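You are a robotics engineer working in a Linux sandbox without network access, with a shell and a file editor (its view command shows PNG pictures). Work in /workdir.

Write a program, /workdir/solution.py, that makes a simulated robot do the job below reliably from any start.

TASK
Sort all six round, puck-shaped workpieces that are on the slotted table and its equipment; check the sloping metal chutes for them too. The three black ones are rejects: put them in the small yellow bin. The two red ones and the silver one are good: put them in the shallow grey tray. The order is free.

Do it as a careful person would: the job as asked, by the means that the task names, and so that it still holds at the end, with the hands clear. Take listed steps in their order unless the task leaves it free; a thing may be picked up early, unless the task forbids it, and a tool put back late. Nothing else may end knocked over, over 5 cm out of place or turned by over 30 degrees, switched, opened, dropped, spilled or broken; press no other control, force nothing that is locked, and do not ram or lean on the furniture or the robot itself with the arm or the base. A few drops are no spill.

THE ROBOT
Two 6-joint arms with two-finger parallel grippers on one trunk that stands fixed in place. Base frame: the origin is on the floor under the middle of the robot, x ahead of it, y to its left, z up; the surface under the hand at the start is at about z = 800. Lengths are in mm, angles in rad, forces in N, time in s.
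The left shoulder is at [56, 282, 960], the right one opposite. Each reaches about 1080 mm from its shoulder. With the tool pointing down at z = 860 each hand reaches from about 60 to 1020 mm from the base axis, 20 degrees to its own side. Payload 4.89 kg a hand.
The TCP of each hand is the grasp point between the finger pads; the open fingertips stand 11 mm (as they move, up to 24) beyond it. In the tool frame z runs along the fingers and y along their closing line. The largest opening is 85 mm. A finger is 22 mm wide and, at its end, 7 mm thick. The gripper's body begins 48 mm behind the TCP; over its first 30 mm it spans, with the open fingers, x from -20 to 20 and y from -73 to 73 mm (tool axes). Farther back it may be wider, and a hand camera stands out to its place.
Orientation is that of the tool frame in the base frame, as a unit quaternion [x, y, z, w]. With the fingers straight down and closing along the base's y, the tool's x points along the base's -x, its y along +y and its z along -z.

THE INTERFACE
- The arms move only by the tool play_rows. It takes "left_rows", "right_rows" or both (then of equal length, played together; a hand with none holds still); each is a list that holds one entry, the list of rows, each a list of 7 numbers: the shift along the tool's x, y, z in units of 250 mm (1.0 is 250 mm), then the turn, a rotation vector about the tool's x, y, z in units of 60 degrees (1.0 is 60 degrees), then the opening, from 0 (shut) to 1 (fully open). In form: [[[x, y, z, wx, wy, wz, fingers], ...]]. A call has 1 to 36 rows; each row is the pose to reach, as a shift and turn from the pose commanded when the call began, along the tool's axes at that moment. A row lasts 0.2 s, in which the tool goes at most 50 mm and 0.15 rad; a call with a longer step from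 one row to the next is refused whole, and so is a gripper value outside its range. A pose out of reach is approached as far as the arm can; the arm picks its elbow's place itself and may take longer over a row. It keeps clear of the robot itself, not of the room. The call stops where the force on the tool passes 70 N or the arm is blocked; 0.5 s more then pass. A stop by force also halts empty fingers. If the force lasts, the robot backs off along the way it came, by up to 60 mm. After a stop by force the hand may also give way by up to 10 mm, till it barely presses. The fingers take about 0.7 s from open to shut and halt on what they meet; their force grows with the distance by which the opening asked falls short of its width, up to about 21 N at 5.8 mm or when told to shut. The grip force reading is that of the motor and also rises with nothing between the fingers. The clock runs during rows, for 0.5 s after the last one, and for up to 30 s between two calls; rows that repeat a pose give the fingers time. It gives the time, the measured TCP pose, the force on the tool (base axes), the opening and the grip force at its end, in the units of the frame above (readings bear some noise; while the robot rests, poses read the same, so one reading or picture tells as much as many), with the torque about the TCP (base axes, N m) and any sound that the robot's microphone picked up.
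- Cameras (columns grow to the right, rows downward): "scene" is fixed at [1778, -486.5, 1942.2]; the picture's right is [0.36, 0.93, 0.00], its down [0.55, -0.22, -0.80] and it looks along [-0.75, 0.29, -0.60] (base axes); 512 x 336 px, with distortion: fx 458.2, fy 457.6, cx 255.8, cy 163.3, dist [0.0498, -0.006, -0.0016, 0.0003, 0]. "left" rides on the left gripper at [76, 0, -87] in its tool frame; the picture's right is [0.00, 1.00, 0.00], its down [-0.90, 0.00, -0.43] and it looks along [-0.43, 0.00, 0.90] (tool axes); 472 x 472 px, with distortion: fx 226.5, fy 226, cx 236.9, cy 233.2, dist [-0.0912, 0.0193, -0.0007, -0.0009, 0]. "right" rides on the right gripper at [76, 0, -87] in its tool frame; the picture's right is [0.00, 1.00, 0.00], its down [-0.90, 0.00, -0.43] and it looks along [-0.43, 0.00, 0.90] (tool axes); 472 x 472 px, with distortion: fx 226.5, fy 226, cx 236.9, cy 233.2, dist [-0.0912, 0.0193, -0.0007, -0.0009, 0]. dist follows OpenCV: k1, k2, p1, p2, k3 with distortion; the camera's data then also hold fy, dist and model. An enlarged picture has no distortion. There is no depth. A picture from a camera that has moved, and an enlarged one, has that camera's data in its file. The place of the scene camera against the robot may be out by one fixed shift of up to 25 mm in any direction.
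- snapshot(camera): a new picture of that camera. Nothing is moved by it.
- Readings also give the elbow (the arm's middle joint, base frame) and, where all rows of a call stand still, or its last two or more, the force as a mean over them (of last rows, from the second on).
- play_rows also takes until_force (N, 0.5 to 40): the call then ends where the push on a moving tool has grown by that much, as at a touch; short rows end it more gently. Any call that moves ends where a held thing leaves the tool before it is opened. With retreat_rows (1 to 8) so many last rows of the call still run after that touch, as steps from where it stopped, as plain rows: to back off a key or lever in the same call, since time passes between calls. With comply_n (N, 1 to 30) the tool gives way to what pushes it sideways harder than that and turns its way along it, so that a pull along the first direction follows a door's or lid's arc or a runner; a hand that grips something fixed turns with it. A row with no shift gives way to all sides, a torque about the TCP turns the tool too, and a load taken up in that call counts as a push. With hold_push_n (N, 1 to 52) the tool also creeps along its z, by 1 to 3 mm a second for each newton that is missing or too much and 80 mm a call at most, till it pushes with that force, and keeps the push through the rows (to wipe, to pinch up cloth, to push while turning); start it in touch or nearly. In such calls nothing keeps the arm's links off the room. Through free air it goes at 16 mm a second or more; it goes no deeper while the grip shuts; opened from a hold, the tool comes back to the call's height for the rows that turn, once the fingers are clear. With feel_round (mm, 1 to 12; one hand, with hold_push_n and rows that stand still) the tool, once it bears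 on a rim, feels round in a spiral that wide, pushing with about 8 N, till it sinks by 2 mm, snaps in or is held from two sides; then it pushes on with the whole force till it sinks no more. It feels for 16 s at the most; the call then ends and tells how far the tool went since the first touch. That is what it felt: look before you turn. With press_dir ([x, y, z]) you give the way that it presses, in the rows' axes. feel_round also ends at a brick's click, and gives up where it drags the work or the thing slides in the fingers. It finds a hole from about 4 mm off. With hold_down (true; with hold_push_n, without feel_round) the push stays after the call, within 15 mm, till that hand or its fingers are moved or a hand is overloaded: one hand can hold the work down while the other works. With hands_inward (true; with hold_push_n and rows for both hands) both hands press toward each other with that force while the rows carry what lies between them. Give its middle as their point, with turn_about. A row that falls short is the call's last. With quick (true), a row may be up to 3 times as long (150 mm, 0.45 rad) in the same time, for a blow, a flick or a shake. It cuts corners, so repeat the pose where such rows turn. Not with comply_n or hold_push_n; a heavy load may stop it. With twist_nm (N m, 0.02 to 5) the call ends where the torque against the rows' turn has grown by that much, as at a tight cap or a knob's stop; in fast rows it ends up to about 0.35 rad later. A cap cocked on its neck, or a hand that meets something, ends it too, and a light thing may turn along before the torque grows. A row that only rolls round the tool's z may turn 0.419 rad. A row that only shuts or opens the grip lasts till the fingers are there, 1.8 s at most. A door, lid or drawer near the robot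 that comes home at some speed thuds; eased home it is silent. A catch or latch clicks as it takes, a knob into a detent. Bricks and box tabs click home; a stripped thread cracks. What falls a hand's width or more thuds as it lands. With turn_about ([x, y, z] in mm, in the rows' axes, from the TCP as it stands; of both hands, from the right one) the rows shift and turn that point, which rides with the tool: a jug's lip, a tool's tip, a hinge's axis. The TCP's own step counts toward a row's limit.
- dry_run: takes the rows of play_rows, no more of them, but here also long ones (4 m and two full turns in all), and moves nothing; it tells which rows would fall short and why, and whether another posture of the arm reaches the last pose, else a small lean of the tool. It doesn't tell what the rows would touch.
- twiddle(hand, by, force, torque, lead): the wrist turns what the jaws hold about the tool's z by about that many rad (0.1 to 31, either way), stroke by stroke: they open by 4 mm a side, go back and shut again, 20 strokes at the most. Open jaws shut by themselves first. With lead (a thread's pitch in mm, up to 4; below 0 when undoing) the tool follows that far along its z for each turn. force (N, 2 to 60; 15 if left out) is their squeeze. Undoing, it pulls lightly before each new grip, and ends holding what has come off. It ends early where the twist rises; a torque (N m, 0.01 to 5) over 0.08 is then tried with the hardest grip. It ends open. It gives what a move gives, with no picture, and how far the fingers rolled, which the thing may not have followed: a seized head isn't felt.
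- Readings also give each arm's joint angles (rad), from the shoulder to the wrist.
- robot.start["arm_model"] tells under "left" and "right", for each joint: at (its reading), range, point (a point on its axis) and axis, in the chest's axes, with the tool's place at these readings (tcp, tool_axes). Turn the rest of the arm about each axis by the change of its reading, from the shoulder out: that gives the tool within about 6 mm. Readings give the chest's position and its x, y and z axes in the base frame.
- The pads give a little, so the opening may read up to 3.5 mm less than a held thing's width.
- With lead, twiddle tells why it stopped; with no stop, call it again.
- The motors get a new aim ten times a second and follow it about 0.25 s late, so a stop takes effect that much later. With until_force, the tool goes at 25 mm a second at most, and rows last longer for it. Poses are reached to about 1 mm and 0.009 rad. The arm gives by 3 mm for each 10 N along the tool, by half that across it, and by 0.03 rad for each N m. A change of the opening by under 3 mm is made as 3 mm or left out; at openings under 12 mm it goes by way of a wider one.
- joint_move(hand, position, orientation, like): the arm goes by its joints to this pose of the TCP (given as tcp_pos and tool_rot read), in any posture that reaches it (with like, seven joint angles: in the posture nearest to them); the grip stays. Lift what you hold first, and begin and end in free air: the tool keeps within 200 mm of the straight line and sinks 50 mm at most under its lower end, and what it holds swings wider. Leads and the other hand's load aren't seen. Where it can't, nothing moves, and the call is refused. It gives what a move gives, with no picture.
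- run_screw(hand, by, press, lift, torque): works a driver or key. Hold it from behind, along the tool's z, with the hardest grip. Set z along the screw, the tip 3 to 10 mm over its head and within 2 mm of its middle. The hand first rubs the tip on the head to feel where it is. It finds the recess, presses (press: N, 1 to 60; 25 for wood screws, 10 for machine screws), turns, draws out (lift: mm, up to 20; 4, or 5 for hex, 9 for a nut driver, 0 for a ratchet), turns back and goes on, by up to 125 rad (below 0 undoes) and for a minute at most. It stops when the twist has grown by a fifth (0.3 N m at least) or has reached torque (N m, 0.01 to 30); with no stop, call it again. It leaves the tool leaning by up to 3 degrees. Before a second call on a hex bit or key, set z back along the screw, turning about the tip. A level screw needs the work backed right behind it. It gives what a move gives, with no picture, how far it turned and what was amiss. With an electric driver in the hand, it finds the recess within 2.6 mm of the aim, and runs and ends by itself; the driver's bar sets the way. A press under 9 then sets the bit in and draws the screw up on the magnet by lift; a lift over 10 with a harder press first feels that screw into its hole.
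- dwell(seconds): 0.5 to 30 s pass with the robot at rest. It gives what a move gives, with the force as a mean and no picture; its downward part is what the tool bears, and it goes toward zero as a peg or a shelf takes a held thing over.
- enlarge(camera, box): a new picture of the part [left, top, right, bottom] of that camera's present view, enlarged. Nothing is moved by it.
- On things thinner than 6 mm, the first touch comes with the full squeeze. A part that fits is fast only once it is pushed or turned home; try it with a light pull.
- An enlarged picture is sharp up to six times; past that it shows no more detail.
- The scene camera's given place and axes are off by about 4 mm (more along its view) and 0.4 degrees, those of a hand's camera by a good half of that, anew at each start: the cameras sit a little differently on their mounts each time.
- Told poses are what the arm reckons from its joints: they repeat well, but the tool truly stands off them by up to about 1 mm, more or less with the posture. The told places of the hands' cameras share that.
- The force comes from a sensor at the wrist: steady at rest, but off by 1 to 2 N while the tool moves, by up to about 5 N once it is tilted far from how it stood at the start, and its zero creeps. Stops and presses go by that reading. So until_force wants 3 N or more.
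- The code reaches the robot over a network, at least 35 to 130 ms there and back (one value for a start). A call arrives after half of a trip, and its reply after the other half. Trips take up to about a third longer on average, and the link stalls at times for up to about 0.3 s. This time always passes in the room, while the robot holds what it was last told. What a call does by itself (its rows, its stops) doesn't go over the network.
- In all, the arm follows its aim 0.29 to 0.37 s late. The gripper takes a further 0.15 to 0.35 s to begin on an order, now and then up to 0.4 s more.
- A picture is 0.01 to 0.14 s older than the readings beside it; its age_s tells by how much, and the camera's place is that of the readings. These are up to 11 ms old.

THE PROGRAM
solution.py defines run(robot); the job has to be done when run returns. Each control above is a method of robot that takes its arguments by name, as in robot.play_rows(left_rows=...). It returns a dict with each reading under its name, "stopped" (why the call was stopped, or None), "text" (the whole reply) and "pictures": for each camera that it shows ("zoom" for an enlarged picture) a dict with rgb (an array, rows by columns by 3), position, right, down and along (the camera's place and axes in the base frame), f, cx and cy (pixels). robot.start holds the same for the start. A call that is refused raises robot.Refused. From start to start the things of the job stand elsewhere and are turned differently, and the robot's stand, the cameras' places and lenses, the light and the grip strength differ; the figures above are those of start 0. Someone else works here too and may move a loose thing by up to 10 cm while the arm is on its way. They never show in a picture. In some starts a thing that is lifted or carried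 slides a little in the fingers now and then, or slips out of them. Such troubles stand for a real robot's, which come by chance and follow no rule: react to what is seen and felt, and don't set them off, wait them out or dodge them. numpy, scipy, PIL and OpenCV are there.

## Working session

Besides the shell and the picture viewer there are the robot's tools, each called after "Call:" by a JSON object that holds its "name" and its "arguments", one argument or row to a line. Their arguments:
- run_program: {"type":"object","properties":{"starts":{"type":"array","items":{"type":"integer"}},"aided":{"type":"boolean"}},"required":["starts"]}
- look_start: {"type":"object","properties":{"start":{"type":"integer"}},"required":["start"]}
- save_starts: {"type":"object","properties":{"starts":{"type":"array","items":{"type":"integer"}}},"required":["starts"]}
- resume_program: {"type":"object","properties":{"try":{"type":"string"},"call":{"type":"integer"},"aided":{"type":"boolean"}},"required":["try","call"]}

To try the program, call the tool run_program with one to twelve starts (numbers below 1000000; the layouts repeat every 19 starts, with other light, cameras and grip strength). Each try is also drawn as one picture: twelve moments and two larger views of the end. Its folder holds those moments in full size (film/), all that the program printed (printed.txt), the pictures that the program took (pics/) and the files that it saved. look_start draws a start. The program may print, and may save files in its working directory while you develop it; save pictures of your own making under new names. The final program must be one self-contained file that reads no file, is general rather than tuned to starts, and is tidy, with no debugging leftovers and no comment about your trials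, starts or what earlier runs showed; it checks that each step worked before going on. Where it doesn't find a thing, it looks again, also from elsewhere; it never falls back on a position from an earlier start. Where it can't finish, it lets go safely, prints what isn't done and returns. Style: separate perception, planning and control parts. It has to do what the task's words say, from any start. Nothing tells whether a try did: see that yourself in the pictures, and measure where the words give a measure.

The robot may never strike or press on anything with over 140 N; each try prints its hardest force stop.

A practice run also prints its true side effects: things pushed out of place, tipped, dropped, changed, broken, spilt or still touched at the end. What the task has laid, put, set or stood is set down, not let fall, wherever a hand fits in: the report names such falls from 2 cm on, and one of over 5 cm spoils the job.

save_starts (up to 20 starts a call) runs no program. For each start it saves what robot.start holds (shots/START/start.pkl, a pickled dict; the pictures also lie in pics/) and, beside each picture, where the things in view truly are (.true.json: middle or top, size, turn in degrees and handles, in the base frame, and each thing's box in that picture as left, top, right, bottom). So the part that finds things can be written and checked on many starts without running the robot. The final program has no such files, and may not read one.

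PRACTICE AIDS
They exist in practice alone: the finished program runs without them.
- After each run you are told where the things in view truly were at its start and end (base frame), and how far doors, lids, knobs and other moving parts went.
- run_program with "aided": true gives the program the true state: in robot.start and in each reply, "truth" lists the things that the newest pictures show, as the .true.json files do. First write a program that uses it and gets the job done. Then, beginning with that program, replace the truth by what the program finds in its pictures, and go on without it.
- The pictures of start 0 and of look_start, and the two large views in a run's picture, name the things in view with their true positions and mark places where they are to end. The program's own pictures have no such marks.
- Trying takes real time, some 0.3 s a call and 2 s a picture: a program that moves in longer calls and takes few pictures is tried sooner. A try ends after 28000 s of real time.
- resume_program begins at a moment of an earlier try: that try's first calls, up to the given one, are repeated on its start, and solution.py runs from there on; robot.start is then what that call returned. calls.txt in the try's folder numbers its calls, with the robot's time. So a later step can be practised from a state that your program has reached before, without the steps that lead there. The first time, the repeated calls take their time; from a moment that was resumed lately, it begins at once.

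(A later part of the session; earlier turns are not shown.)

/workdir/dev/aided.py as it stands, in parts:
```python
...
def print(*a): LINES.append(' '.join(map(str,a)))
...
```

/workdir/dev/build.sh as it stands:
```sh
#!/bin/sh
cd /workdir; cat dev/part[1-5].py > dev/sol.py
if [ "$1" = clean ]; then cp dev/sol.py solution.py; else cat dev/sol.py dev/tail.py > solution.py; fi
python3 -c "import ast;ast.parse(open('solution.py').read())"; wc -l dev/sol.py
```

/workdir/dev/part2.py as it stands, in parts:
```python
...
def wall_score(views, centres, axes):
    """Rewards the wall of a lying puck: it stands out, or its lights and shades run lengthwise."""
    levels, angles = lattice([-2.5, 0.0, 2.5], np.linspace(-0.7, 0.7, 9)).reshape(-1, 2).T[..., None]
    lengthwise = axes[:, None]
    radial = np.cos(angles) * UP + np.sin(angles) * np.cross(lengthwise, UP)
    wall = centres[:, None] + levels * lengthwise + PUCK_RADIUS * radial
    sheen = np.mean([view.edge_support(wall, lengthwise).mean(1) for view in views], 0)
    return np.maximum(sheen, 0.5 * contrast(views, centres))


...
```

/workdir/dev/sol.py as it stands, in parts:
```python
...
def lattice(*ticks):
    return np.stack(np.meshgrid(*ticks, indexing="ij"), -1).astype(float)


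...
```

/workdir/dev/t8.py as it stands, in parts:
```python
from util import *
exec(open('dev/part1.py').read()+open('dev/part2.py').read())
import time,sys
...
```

```bash
cd /workdir && sed -n 900,1319p solution.py
```

```text
            turns = Rotation.from_matrix(self.rotation).inv() * rotations[part]
            shifts = (positions[part] - self.position) @ self.rotation
            self._play(shifts, turns.as_rotvec(), until_force)
            twist = (Rotation.from_matrix(self.rotation).inv() * rotations[part][-1]).magnitude()
            if self.stopped or twist > 0.06 or math.dist(positions[part][-1], self.position) > 5:
                return False
        return True

    def fly(self, place):
        """Takes the empty hand up to the looking height and over to a place."""
        if self.rotation[2, 2] > -np.cos(SLOPING):
            self.move(within_reach(self.side, self.position + 30 * UP), tool_rotation(0.0))
        self.opening = FULL_OPENING
        rise = np.linspace(self.position, at_height(self.position, LOOK_Z), 8)
        way = in_free_air(np.linspace(self.position[:2], place[:2], 20))
        self.move(within_reach(self.side, np.vstack([rise, way])), tool_rotation(0.0))

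    def grip(self, sizes):
        """Shuts the fingers. True if they hold a thing of one of these sizes, and nothing more."""
        self._set_opening(0.0)
        if any(-4.0 < self.width - size < 1.4 for size in sizes):
            self.held_width = self.width
        return self.holding

    def release(self, opening):
        self.held_width = None
        self._set_opening(opening)

    def let_go(self):
        """Lowers whatever the hand holds till it rests on something, and leaves it there."""
        if self.holding:
            lowest = at_height(self.position, TABLE_Z + tip_length(self.width))
            self.move(lowest, step=3, until_force=4)
            self.release(GRASP_OPENING)
            self.move(self.position + 50 * UP, step=15)

    def _set_opening(self, opening):
        self.opening = opening
        self._play(np.zeros((1, 3)), np.zeros((1, 3)), None)

    def _play(self, shifts, turns, until_force):
        fingers = np.full(len(shifts), self.opening / FULL_OPENING)
        rows = np.c_[shifts / 250, turns / (np.pi / 3), fingers]
        options = {"until_force": until_force} if until_force else {}
        reply = self.robot.play_rows(**{f"{self.side}_rows": [rows.tolist()]}, **options)
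        self._read(reply)
        self.stopped = bool(reply["stopped"])
        slipped = "left the tool" in str(reply["stopped"])
        if self.holding and (slipped or self.width < self.held_width - 6):
            self.held_width = None

    def _read(self, reply):
        self.position = np.array(reply[f"{self.side}_tcp_pos"], float)
        self.rotation = Rotation.from_quat(reply[f"{self.side}_tool_rot"]).as_matrix()
        self.width = float(reply[f"{self.side}_grip_width"])


class HandCamera:
    """Takes views with the camera of one hand."""

    def __init__(self, robot, arm):
        self.robot, self.arm = robot, arm
        picture = robot.start["pictures"][arm.side]
        self.size = np.shape(picture["rgb"])[1::-1]
        self._first_lens, self._first_pose = Lens(picture), (arm.position, arm.rotation)
        self._mount_error, self._white = None, None

    def look(self):
        return self._view(self._snapshot())

    def zoom(self, point, reach=100.0):
        """A close view of what lies within reach of a point."""
        local = (point + rings(UP, [reach], 12) - self.arm.position) @ self.arm.rotation
        position, rotation = self._first_pose
        pixels = self._first_lens.project(position + local @ rotation.T)
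        return self._enlarge(pixels.min(0), pixels.max(0))

    def scan(self):
        """Two enlarged views that together show all that the fingers leave in sight."""
        size = 0.56 * np.array(self.size)
        return [self._enlarge((left, 0), size + (left, 0)) for left in (0, self.size[0] - size[0])]

    def _enlarge(self, low, high):
        box = np.clip([low, high], 0, np.array(self.size) - 1).astype(int)
        if np.diff(box, axis=0).min() < 24:
            return self.look()
        if self._white is None:
            self.look()
        reply = self.robot.enlarge(camera=self.arm.side, box=box.ravel().tolist())
        return self._view(reply["pictures"]["zoom"])

    def _snapshot(self):
        return self.robot.snapshot(camera=self.arm.side)["pictures"][self.arm.side]

    def _view(self, picture):
        arm = self.arm
        parts = hand_parts(arm.position, arm.rotation, arm.width, arm.holding)
        if self._white is None:
            self._mount_error = mount_error(View(picture), arm.position, arm.rotation, arm.width)
            clear = View(picture, hand_parts=parts).clear > 0
            self._white = float(np.median(np.max(picture["rgb"], -1)[clear]))
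        position = np.array(picture["position"]) - arm.rotation @ self._mount_error
        return View({**picture, "position": position}, self._white, parts)


# ======================================================================================
# The job
# ======================================================================================

# Places to look from: over the near table and the chutes first, then in between and farther out.
STATIONS = ((400, 300), (400, -80), (820, -150), (620, 110), (340, 110), (640, -140), (460, 480),
            (740, -200), (840, 200), (470, -190), (340, 400), (660, 340), (860, -60))
MAX_SURVEYS = 45
MAX_TRANSFERS = 30
MAX_FAILURES = 5
MAX_TURNS = 10


class Sorter:
    """Keeps track of where things are, and moves the pucks one by one."""

    def __init__(self, robot):
        self.arms = {side: Arm(robot, side) for side in ARM_BASES}
        self.active = None
        self.table = TableMap()
        self.containers = [replace(container) for container in CONTAINERS]
        self.pucks = []
        self.stations = list(STATIONS)
        self.surveys = 0
        self.turns = 0
        self.upset = set()      # the colours of pucks that were lost, and so may have tipped

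    def sort(self):
        for _ in range(MAX_TRANSFERS):
            self.search()
            waiting = [puck for puck in self.unsorted()
                       if puck.failures < MAX_FAILURES and self.home(puck) in self.located()]
            if waiting:
                self.transfer(min(waiting, key=self.priority))
            elif all([self.check(container) for container in self.located()]):
                return

    def finish(self):
        """Leaves the hands empty and clear, and tells what is not done."""
        for side, arm in self.arms.items():
            arm.let_go()
            arm.fly(PARKING[side])
        undone = [f"the {box.name} was not found" for box in self.containers if box.pose is None]
        undone += [f"a {colour} workpiece was not found" for colour in self.missing()]
        undone += [f"a {puck.colour} workpiece is not in the {self.home(puck).name}"
                   for puck in self.unsorted()]
        print(f"Not done: {'; '.join(undone)}." if undone else "All six workpieces are sorted.")

    # ---- What is known ----

    def home(self, puck):
        return next(container for container in self.containers if puck.colour in container.colours)

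    def located(self):
        return [container for container in self.containers if container.pose is not None]

    def unsorted(self):
        return [puck for puck in self.pucks
                if not self.home(puck).holds(puck) or self.needs_turn(puck)]

    def needs_turn(self, puck):
        return puck.tipped and self.turns < MAX_TURNS and puck.failures < MAX_FAILURES - 2

    def missing(self):
        known = Counter(puck.colour for puck in self.pucks)
        return list((Counter(PUCK_COUNT) - known).elements())

    def others(self, puck):
        return [other for other in self.pucks if other is not puck]

    def openness(self, places):
        """How far places are inside the bare table or the surroundings of a container."""
        return np.max([self.table.room(places)]
                      + [container.inset(places) + 50 for container in self.located()], 0)

    def priority(self, puck):
        """A puck on a slope comes after the one that it rests against; arms change seldom."""
        side = plan_side([puck.centre, self.home(puck).pose], puck.barred_arms)
        return puck.failures, puck.tipped, puck.tilt > SLOPING, side != self.active, puck.centre[0]

    def lose(self, pucks, place):
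        """Forgets pucks, and has the next search go from a place outward."""
        self.pucks = [puck for puck in self.pucks if puck not in pucks]
        self.upset |= {puck.colour for puck in pucks}
        around = [place[:2] + offset for offset in ((50, 0), (-20, 90), (110, -90))]
        self.stations = around + sorted(STATIONS, key=lambda spot: np.linalg.norm(spot - place[:2]))

    def take_arm(self, places, barred=()):
        """The arm best placed for some places, with the other one parked."""
        chosen = plan_side(places, barred)
        for side, arm in self.arms.items():
            if chosen not in (side, self.active):
                arm.fly(PARKING[side])
        self.active = chosen
        return self.arms[chosen]

    # ---- Looking ----

    def search(self):
        """Goes from place to place till nothing is missing, following ever fainter leads."""
        leads = []
        while self.missing() or len(self.located()) < len(self.containers):
            leads = [(lead, view) for lead, view in leads if lead.colour in self.missing()
                     and not any(in_line(view, lead, puck) for puck in self.pucks)]
            leads.sort(key=lambda pair: pair[0].score)
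            least = np.interp(len(STATIONS) - len(self.stations), [2, 3, 10], [0.55, 0.42, 0.32])
            if leads and leads[-1][0].score > least:
                place = leads.pop()[0].centre
                self.inspect(self.take_arm([place]), place)
                leads = [pair for pair in leads if pair[0].distance(place) > 0]
            elif self.stations and self.surveys < MAX_SURVEYS:
                leads += self.survey(self.stations.pop(0))
            else:
                return

    def survey(self, station):
        """Looks for the containers from one place, and gives leads to pucks with their views."""
        self.surveys += 1
        arm = self.take_arm([station])
        arm.fly(station)
        view = arm.camera.look()
        self.table.add(view)
        for container in self.containers:
            if container.pose is None:
                container.pose = find_container(view, container)
        leads = []
        for part in arm.camera.scan() if self.missing() else []:
            standing = puck_leads([part], WORK_AREA, [TABLE_Z + 20], 10)
            leads += [(lead, part) for lead in standing + self.find_lying([part], WORK_AREA)]
        return leads

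    def find_lying(self, views, area):
        """Pucks that have fallen on their sides, on the bare table or in a container."""
        return [puck for puck in (lying_pucks(views, area, 5) if self.upset else [])
                if puck.colour in self.upset and self.openness(puck.centre) > -15]

    def inspect(self, arm, place):
        """Measures the pucks at a place from two sides, and brings what is known up to date."""
        first = in_free_air(place + (-10, -70, 0))
        views = []
        for eye in sorted([first, first + (0, 130, 0)], key=lambda eye: abs(eye - arm.position)[1]):
            arm.fly(eye)
            views.append(arm.camera.zoom(place))
        area = place[:2] + np.array([[-48.0], [49.0]])
        found = standing_pucks(views, area)
        for seen in found:
            seen.inverted = seen.colour in self.upset and not has_dimple(views, seen)
        found = distinct(found + self.find_lying(views, area))
        for puck in [puck for puck in self.pucks if puck.distance(place) < -10]:
            same = [seen for seen in found if seen.overlaps(puck) and seen.colour == puck.colour]
            if same:
                puck.centre, puck.axis = same[0].centre, same[0].axis
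                puck.inverted = same[0].inverted
            else:
                self.lose([puck], place)
        for seen in found:
            if seen.colour in self.missing() and not any(map(seen.overlaps, self.pucks)):
                self.pucks.append(seen)

    def check(self, container, arm=None):
        """Measures a container and its contents from above. True if all is as expected."""
        place = at_height(container.pose, container.rim_z)
        contents = [puck for puck in self.pucks if container.holds(puck)]
        arm = arm or self.take_arm([place])
        arm.fly(place + (50, 0, 0))
        view = arm.camera.zoom(place, np.hypot(*container.half_size) + 20)
        container.pose = fit_container(view, container, container.pose)
        container.checked = is_container(view, container, container.pose)
        if not container.checked:
            container.pose = None
            self.lose(contents, place)
            return False
        for puck in contents:
            centre = sight_puck(view, puck)
            if centre is None:
                self.inspect(arm, puck.centre)
            else:
                puck.centre = centre
        return all(puck in self.pucks and container.holds(puck) for puck in contents)

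    # ---- Handling ----

    def transfer(self, puck):
        """Delivers or turns one puck; whatever goes wrong, the hand ends empty."""
        container = self.home(puck)
        if not container.checked and not self.check(container):
            return
        arm = self.take_arm([puck.centre, container.pose], puck.barred_arms)
        if puck.failures or puck.tipped or puck.tilt > SLOPING:
            self.inspect(arm, puck.centre)
        if puck not in self.unsorted():
            return
        grasp = plan_grasp(arm.side, puck, self.others(puck), self.located(), self.table)
        if not self.pick(arm, puck, grasp):
            puck.failures += 1
            return
        done = (self.turn if self.needs_turn(puck) else self.deliver)(arm, puck, grasp)
        if not done and not (arm.holding and self.put_aside(arm, puck, grasp)):
            self.lose([puck], arm.position)

    def deliver(self, arm, puck, grasp):
        """Sets a held puck down in its container and looks it over. False if it cannot."""
        container = self.home(puck)
        container.checked = False
        contents = [other for other in self.others(puck) if container.holds(other)]
        spot, yaw = plan_berth(arm.side, container, contents)
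        done = (self.carry(arm, puck, grasp, spot, yaw)
                and (puck.failures > 1 or container_in_place(arm.camera.look(), container))
                and self.set_down(arm, puck, grasp, container.floor_z))
        if done:
            self.check(container, arm)
        return done

    def turn(self, arm, puck, grasp):
        """Gives a held puck a quarter turn on the open table. At most three stand it upright."""
        self.turns += 1
        spot, yaw, axis = plan_turn(arm.side, puck, self.others(puck), self.located(), self.table)
        leant = replace(grasp, hang=PUCK_RADIUS + 2 + grasp.stand_off * axis[2])
        return (self.carry(arm, puck, grasp, spot, yaw)
                and arm.move(arm.position, tool_rotation(yaw, axis), until_force=12)
                and self.set_down(arm, puck, leant, TABLE_Z))

    def pick(self, arm, puck, grasp):
        """Grips a puck after a last look at it. If it cannot, the hand draws back empty."""
        high, low = (within_reach(arm.side, grasp.position(puck, above), grasp.axis)
                     for above in (130, 50))
        arm.fly(high)
        arm.opening = GRASP_OPENING
        if not (arm.move(high, grasp.rotation)
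                and arm.move(low, grasp.rotation, 10, until_force=8)):
            puck.barred_yaws.append(grasp.yaw)
            puck.barred_arms += [] if arm.stopped else [arm.side]
            return False
        centre = sight_puck(arm.camera.zoom(puck.centre), puck)
        if centre is not None:
            puck.centre = centre
        elif puck.tilt < LYING:     # one view is often too little for a lying puck
            return False
        way_in = [grasp.position(puck, 35), grasp.position(puck)]
        if not arm.move(way_in, grasp.rotation, 5, until_force=6):
            puck.barred_yaws.append(grasp.yaw)
            short = (arm.position - grasp.position(puck)) @ grasp.axis + 3
            if len(puck.barred_yaws) < 3 or short > 8:
                arm.move(arm.position + 50 * grasp.axis, step=15)
                return False
            arm.move(grasp.position(puck, short), step=5)
        if arm.grip([2 * PUCK_RADIUS, puck.height]):
            lift = max(22.0, CARRY_Z - puck.foot_z)
            arm.move(arm.position + lift * grasp.axis, step=10, until_force=20)
            if arm.holding and not arm.stopped:
                return True
        arm.release(GRASP_OPENING)
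        arm.move(grasp.position(puck, 60), step=15)
        return False

    def carry(self, arm, puck, grasp, spot, yaw):
        """Takes a held puck over a spot; wherever the table is not bare it goes by touch."""
        lowest = 0.0
        for _ in range(3):
            route = plan_route(arm.side, arm.position, spot, self.others(puck), self.located(),
                               self.table)
            way = np.c_[route, np.maximum(plan_heights(route, self.located()) + grasp.hang, lowest)]
            room = self.openness(route)
            free = int(np.argmax(np.append(room[:-1], 1.0) > 0))
            way_out = np.maximum(way[:free + 1], [-np.inf, -np.inf, arm.position[2]])
            arrived = free == 0 or arm.move(way_out, tool_rotation(grasp.yaw), 10, until_force=8)
            if arrived and arm.holding:
                touch = 8 if room[free:].min() < -30 else None
                arrived = arm.move(way[free:], tool_rotation(yaw), 30, until_force=touch)
            if arrived or not arm.holding:
                return arm.holding
            if not arm.stopped:
                puck.barred_arms.append(arm.side)
                return False
            lowest = arm.position[2] + 25
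            arm.move(at_height(arm.position, lowest), step=10)
        return False

    def set_down(self, arm, puck, grasp, floor_z):
        """Lowers a held puck till it stands on the floor below and lets go. False if it cannot."""
        above, contact = arm.position, at_height(arm.position, floor_z + grasp.hang)
        landed = arm.move(contact + 15 * UP, step=10, until_force=6) and arm.holding
        if landed:
            arm.move(contact - 10 * UP, step=2, until_force=4)
            landed = arm.stopped and arm.holding
        if arm.holding and not arm.stopped:
            puck.barred_arms.append(arm.side)
        if landed:
            arm.release(RELEASE_OPENING)
            puck.axis = UP if puck.tilt < LYING else arm.rotation @ grasp.rotation.T @ puck.axis
            puck.centre = at_height(contact, floor_z + grasp.hang - grasp.stand_off)
            puck.barred_yaws.clear()
        arm.move(above, step=15)
        return landed

    def put_aside(self, arm, puck, grasp):
        """Sets a puck that cannot be delivered on the table. False if its place is not known."""
        puck.failures += 1
        taken = []
        while arm.holding and len(taken) < 3:
            spot = plan_rest(arm.position, self.others(puck) + taken, self.located(), self.table)
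            if self.carry(arm, puck, grasp, spot, 0.0) and self.set_down(arm, puck, grasp, TABLE_Z):
                return True
            taken.append(replace(puck, centre=at_height(spot, TABLE_Z)))
        arm.let_go()
        return False


def run(robot):
    sorter = Sorter(robot)
    try:
        sorter.sort()
    except robot.Refused as refusal:
        print(f"The robot refused a call: {refusal}")
    sorter.finish()
```

```bash
cd /workdir && (timeout 560 python3 dev/t37.py dev/pairs.pkl > dev/t37_a.log 2>&1 &) ; (timeout 560 python3 dev/t37.py dev/pairs2.pkl > dev/t37_b.log 2>&1 &) ; nproc; sleep 5; echo started
```

```text
2
started
```

```bash
cd /workdir && python3 - <<'E'
import re
p='dev/part2.py'
s=open(p).read()
old="    levels, angles = lattice([-2.5, 0.0, 2.5], np.linspace(-0.7, 0.7, 9)).reshape(-1, 2).T[..., None]\n"
new="    places = lattice([-2.5, 0.0, 2.5], np.linspace(-0.7, 0.7, 9)).reshape(-1, 2)\n    levels, angles = places.T[..., None]\n"
assert old in s
s=s.replace(old,new)
s=s.rstrip("\n")+"\n\n\n"
open(p,'w').write(s)
E
sleep 420; cat dev/t37_a.log | tail -20; echo ---; cat dev/t37_b.log | tail -20; cat dev/t37.py | head -50
```

```text
---
import pickle,sys,time,numpy as np
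sys.path.insert(0,'dev')
from sol import *
from multiprocessing import Pool
def mk(e): return View(e['pic'],e['white'],hand_parts(e['p'],e['R'],e['w'],e['holding']))
P=pickle.load(open(sys.argv[1],'rb'))
def work(n):
    c=P[n]; V=[mk(e) for e in c['ents']]; area=c['place'][:2]+np.array([[-48.],[49.]])
    return [(p,wall_score(V,p.centre[None],p.axis[None])[0]) for p in lying_pucks(V,area,5)]+[(p,has_dimple(V,p)) for p in standing_pucks(V,area)]
if __name__=='__main__':
    with Pool(2) as pool: R=pool.map(work,range(len(P)),4)
    st={}
    for n,(c,F) in enumerate(zip(P,R)):
        for f,x in F:
            m=[t for t in c['T'] if np.linalg.norm(np.array(t[1])-f.centre)<12 and t[0]==f.colour and abs(min(t[2],180-t[2])-np.degrees(f.tilt))<15]
            if not m: print('FALSE',n,c['run'][5:],f.colour,f.centre.round(),f't{np.degrees(f.tilt):.0f} s{f.score:.2f} {x:.2f} d{np.abs(f.centre-c["place"])[:2].max():.0f}',[t for t in c['T'] if np.linalg.norm(np.array(t[1])-f.centre)<40])
            elif f.tilt>LYING: st.setdefault(f.colour,[]).append((f.score,x,np.linalg.norm((np.array(m[0][1])-f.centre)[:2])))
            elif x==(m[0][2]>120): print('DIMPLE',n,f.colour,m[0],x,f'd{np.abs(f.centre-c["place"])[:2].max():.0f}')
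        for t in c['T']:
            if np.abs(np.array(t[1])-c['place'])[:2].max()<35 and not any(np.linalg.norm(np.array(t[1])-f.centre)<12 for f,_ in F): print('MISS',n,c['run'][5:],t,c['place'])
    for k,a in st.items(): print(k,len(a),np.min(a,0).round(2),np.median(a,0).round(2),np.max(a,0).round(2))
```

```bash
cd /workdir && pkill -f t37.py; sleep 1; sh dev/build.sh clean; (OMP_NUM_THREADS=1 python3 dev/t37.py dev/pairs.pkl > dev/t37_a.log 2>&1; OMP_NUM_THREADS=1 python3 dev/t37.py dev/pairs2.pkl > dev/t37_b.log 2>&1) ; cat dev/t37_a.log; echo ---; cat dev/t37_b.log
```

```text
1322 dev/sol.py
Still running in the background as job /tmp/bash_jobs.1000/5f0219d7829d (pid 7066).
```

```bash
cd /workdir && cut -c1-200 dev/t37_a.log; echo ---; cut -c1-200 dev/t37_b.log
```

```text
FALSE 55 021_start26 silver [ 448. -337.  821.] t81 s0.42 0.22 d30 []
FALSE 59 021_start26 silver [ 754. -127.  821.] t83 s0.42 0.23 d52 []
FALSE 62 021_start26 silver [ 753. -127.  821.] t83 s0.44 0.22 d49 []
FALSE 91 021_start34 silver [ 765. -171.  821.] t83 s0.48 0.20 d52 []
FALSE 118 021_start34 silver [ 511. -134.  821.] t83 s0.42 0.27 d44 []
FALSE 162 021_start48 silver [552. 217. 904.] t32 s0.44 0.00 d28 []
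DIMPLE 187 red ('red', (361.0, 96.0, 812.0), 0) False d82
FALSE 197 010_start8 silver [ 577. -361.  821.] t86 s0.43 0.23 d36 []
FALSE 203 010_start8 silver [704. -76. 821.] t82 s0.43 0.24 d53 []
FALSE 212 010_start8 black [ 966. -123.  821.] t81 s0.42 0.25 d36 []
red 9 [0.57 0.46 0.3 ] [0.6  0.47 1.4 ] [0.66 0.49 3.2 ]
black 16 [0.51 0.24 0.52] [0.55 0.32 1.82] [0.6  0.44 3.68]
silver 8 [0.47 0.36 0.23] [0.56 0.39 1.12] [0.62 0.53 3.44]
---
MISS 45 022_start43 ('silver', (305.0, 339.0, 826.0), 41) [307.1 349.2 820. ]
FALSE 64 022_start43 silver [ 742. -125.  821.] t84 s0.44 0.22 d37 []
FALSE 81 022_start43 silver [ 703. -125.  821.] t84 s0.45 0.21 d53 []
FALSE 115 022_start43 black [250. -10. 821.] t84 s0.42 0.41 d29 [('black', (250.0, -4.0, 815.0), 0)]
FALSE 122 022_start43 red [765.  94. 821.] t86 s0.60 0.49 d5 [('red', (764.0, 93.0, 833.0), 94)]
MISS 122 022_start43 ('red', (764.0, 93.0, 833.0), 94) [766.2  88.8 820. ]
FALSE 123 022_start43 red [765.  93. 821.] t86 s0.59 0.49 d1 [('red', (765.0, 92.0, 833.0), 94)]
MISS 123 022_start43 ('red', (765.0, 92.0, 833.0), 94) [766.9  93.5 820. ]
FALSE 161 022_start50 red [318.  52. 821.] t81 s0.43 0.50 d12 [('red', (324.0, 53.0, 812.0), 0)]
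black 5 [0.45 0.31 0.46] [0.53 0.34 1.54] [0.57 0.4  2.09]
silver 9 [0.44 0.24 1.23] [0.47 0.26 1.35] [0.58 0.41 1.82]
red 9 [0.51 0.47 0.41] [0.67 0.5  1.47] [0.71 0.5  1.77]
```

```bash
cd /workdir && cat dev/exp_drop.py; cat dev/ev.sh; sh dev/build.sh && cat dev/exp_drop.py >> solution.py && python3 -c "import ast;ast.parse(open('solution.py').read())"
```

```text
_carry=Sorter.carry; _dropped=set(); _rng=None
def _bad_carry(S,arm,puck,grasp,spot,yaw):
    global _rng
    if _rng is None: _rng=np.random.default_rng(int(abs(arm.position[0])*10))
    box=S.home(puck)
    if puck.colour not in _dropped and box.inset(spot)>0:
        _dropped.add(puck.colour)
        line=np.linspace(arm.position[:2],spot,400); k=np.argmax(box.inset(line)>_rng.choice([-9,-5,6,10]))
        if _carry(S,arm,puck,grasp,line[k],yaw):
            _say('DROP at',_f(arm.position),'inset',_f(float(box.inset(line[k])))); arm.release(60)
        return False
    return _carry(S,arm,puck,grasp,spot,yaw)
Sorter.carry=_bad_carry
#!/bin/sh
grep -n ">> turn\|plan_turn\|NOT SEEN\|SHORT\|>> lose\|TRUTH\|left the tool\|blocked\|set_down  = F\|>> pick\|pick  = F\|>> put_aside\|DROP\|check  = F\|in_place.*False" runs/$1/lines.txt | sed "s/, None)/)/g; s/'//g; s/(grey s, ([0-9-]*, [0-9-]*, 80[0-9]), None, [0-9.-]*),\? \?//g" | grep -v "TRUTH \[\]" | cut -c1-170
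1322 dev/sol.py
```

Call:
{"name": "run_program", "arguments": {
  "starts": [43,55],
  "aided": true
}}

```text
start 43: the program ran to its end; ended at 626 s after 303 calls; force stops 0; side effects: none; picture: runs/023_start43/film.png
truly, at the start (base frame, mm): black workpiece middle [469.0, 49.0, 811.0], turned 152.0 degrees; yellow reject tray middle [282.0, 29.0, 820.0], turned -102.0 degrees; black workpiece middle [822.0, -180.0, 843.0], turned -90.0 degrees; black workpiece middle [822.0, -223.0, 852.0], turned -90.0 degrees; red workpiece middle [449.0, 247.0, 812.0], turned -148.0 degrees; grey stock tray top [340.0, 432.0, 803.0], turned -90.0 degrees; red workpiece middle [327.0, 250.0, 812.0], turned 138.0 degrees; silver workpiece middle [226.0, 230.0, 812.0], turned 102.0 degrees; steel pallet two middle [550.0, 408.0, 810.0], turned -90.0 degrees; near arm forearm middle [558.0, -337.0, 950.0], turned to 48.0 degrees (shut -30.0, open 60.0); near arm upper link middle [615.0, -347.0, 957.0], turned to 0.0 degrees (shut -12.0, open 40.0); steel pallet three middle [550.0, 160.0, 810.0], turned -90.0 degrees; near arm wrist middle [488.0, -337.0, 866.0], turned to 2.0 degrees (shut -60.0, open 70.0); grey stock tray middle [340.0, 432.0, 811.0], turned -90.0 degrees; near arm right jaw middle [450.0, -319.0, 818.0], slid to -0.0 (shut -4.0, open 17.0); near arm turret middle [626.0, -333.0, 871.0], turned to 0.0 degrees (shut -110.0, open 12.0)
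truly, at the end (base frame, mm): black workpiece middle [304.0, 11.0, 815.0], turned 140.0 degrees; yellow reject tray middle [282.0, 29.0, 820.0], turned -102.0 degrees; black workpiece middle [288.0, 56.0, 815.0], turned 120.0 degrees; black workpiece middle [256.0, 22.0, 815.0], turned -102.0 degrees; red workpiece middle [340.0, 433.0, 816.0], turned -148.0 degrees; grey stock tray top [340.0, 432.0, 803.0], turned -90.0 degrees; red workpiece middle [340.0, 369.0, 816.0], turned 57.0 degrees; silver workpiece middle [339.0, 497.0, 816.0], turned 52.0 degrees; near arm forearm middle [558.0, -337.0, 950.0], turned to 48.0 degrees (shut -30.0, open 60.0); near arm wrist middle [488.0, -337.0, 866.0], turned to 2.0 degrees (shut -60.0, open 70.0); near arm left jaw middle [450.0, -355.0, 818.0], slid to -0.0 (shut -4.0, open 17.0); grey stock tray middle [340.0, 432.0, 811.0], turned -90.0 degrees; steel pallet two middle [550.0, 408.0, 810.0], turned -90.0 degrees; near arm right jaw middle [450.0, -319.0, 818.0], slid to -0.0 (shut -4.0, open 17.0); near arm upper link middle [615.0, -347.0, 957.0], turned to 0.0 degrees (shut -12.0, open 40.0); red air valve middle [415.0, -368.0, 751.0], turned to 0.0 degrees (shut 0.0, open 90.0)
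truly, parts that move: near arm forearm turns from -30 (shut) to 60 (open) degrees: 48 at the start, 48 to 48 on the way, 48 at the end; near arm upper link turns from -12 (shut) to 40 (open) degrees: 0 at the start, 0 to 0 on the way, 0 at the end; near arm wrist turns from -60 (shut) to 70 (open) degrees: 2 at the start, 2 to 2 on the way, 2 at the end; near arm right jaw slides from -4 (shut) to 17 (open) mm: -0 at the start, -0 to -0 on the way, -0 at the end; near arm turret turns from -110 (shut) to 12 (open) degrees: 0 at the start, 0 to 0 on the way, 0 at the end; near arm left jaw slides from -4 (shut) to 17 (open) mm: -0 at the start, -0 to -0 on the way, -0 at the end; red air valve turns from 0 (shut) to 90 (open) degrees: 0 at the start, 0 to 0 on the way, 0 at the end; far arm upper link turns from -12 (shut) to 40 (open) degrees: 0 at the start, 0 to 0 on the way, 0 at the end
All six workpieces are sorted.
calls 303 pics 83 cpu 90 surveys 6 inspects 16 picks 14 lost 3 turns 5 aside 0 short 0 slips 0

start 55: the program ran to its end; ended at 775 s after 347 calls; force stops 0; side effects: none; picture: runs/023_start55/film.png
truly, at the start (base frame, mm): black workpiece middle [479.0, 120.0, 811.0], turned -92.0 degrees; yellow reject tray middle [314.0, -20.0, 820.0], turned -145.0 degrees; black workpiece middle [872.0, -130.0, 843.0], turned -90.0 degrees; black workpiece middle [872.0, -173.0, 852.0], turned -90.0 degrees; red workpiece middle [389.0, 131.0, 812.0], turned 92.0 degrees; grey stock tray top [390.0, 290.0, 803.0], turned -90.0 degrees; red workpiece middle [512.0, 2.0, 812.0], turned -18.0 degrees; silver workpiece middle [495.0, -104.0, 812.0], turned -11.0 degrees; near arm forearm middle [608.0, -287.0, 950.0],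 turned to 48.0 degrees (shut -30.0, open 60.0); near arm upper link middle [665.0, -297.0, 957.0], turned to 0.0 degrees (shut -12.0, open 40.0); near arm wrist middle [538.0, -287.0, 866.0], turned to 2.0 degrees (shut -60.0, open 70.0); near arm turret middle [676.0, -283.0, 871.0], turned to 0.0 degrees (shut -110.0, open 12.0); near arm right jaw middle [500.0, -269.0, 818.0], slid to -0.0 (shut -4.0, open 17.0); near arm left jaw middle [500.0, -305.0, 818.0], slid to -0.0 (shut -4.0, open 17.0); steel pallet two middle [600.0, 458.0, 810.0], turned -90.0 degrees; steel pallet three middle [600.0, 210.0, 810.0], turned -90.0 degrees
truly, at the end (base frame, mm): black workpiece middle [336.0, -5.0, 815.0], turned -145.0 degrees; yellow reject tray middle [314.0, -20.0, 820.0], turned -145.0 degrees; black workpiece middle [321.0, -47.0, 815.0], turned -5.0 degrees; black workpiece middle [289.0, -13.0, 815.0], turned -140.0 degrees; red workpiece middle [391.0, 226.0, 816.0], turned -49.0 degrees; grey stock tray top [390.0, 290.0, 803.0], turned -90.0 degrees; red workpiece middle [390.0, 293.0, 816.0], turned -18.0 degrees; silver workpiece middle [409.0, 353.0, 816.0], turned -120.0 degrees; steel pallet two middle [600.0, 458.0, 810.0], turned -90.0 degrees; near arm wrist middle [538.0, -287.0, 866.0], turned to 2.0 degrees (shut -60.0, open 70.0); near arm forearm middle [608.0, -287.0, 950.0], turned to 48.0 degrees (shut -30.0, open 60.0); near arm left jaw middle [500.0, -305.0, 818.0], slid to -0.0 (shut -4.0, open 17.0); near arm right jaw middle [500.0, -269.0, 818.0], slid to -0.0 (shut -4.0, open 17.0); grey stock tray middle [390.0, 290.0, 811.0], turned -90.0 degrees; red air valve middle [465.0, -318.0, 751.0], turned to 0.0 degrees (shut 0.0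, open 90.0); near arm upper link middle [665.0, -297.0, 957.0], turned to 0.0 degrees (shut -12.0, open 40.0)
truly, parts that move: near arm forearm turns from -30 (shut) to 60 (open) degrees: 48 at the start, 48 to 48 on the way, 48 at the end; near arm upper link turns from -12 (shut) to 40 (open) degrees: 0 at the start, 0 to 0 on the way, 0 at the end; near arm wrist turns from -60 (shut) to 70 (open) degrees: 2 at the start, 2 to 2 on the way, 2 at the end; near arm turret turns from -110 (shut) to 12 (open) degrees: 0 at the start, 0 to 0 on the way, 0 at the end; near arm right jaw slides from -4 (shut) to 17 (open) mm: -0 at the start, -0 to -0 on the way, -0 at the end; near arm left jaw slides from -4 (shut) to 17 (open) mm: -0 at the start, -0 to -0 on the way, -0 at the end; red air valve turns from 0 (shut) to 90 (open) degrees: 0 at the start, 0 to 0 on the way, 0 at the end; far arm upper link turns from -12 (shut) to 40 (open) degrees: 0 at the start, 0 to 0 on the way, 0 at the end
All six workpieces are sorted.
calls 347 pics 100 cpu 125 surveys 8 inspects 20 picks 16 lost 4 turns 6 aside 0 short 0 slips 0
```

```bash
cd /workdir && sh dev/build.sh clean && awk 'length>100' solution.py | wc -l && cp solution.py dev/solution_v2_clean.py && mkdir -p dev/v2 && cp dev/part[1-5].py dev/v2/ && python3 - <<'E'
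import ast,re
s=open('solution.py').read()
t=ast.parse(s)
names=[n.name for n in ast.walk(t) if isinstance(n,(ast.FunctionDef,ast.ClassDef))]
names+=[x.id for n in t.body if isinstance(n,ast.Assign) for x in n.targets if isinstance(x,ast.Name)]
print([n for n in names if len(re.findall(r'\b'+n+r'\b',s))<2])
E
```

```text
1322 dev/sol.py
0
[]
```

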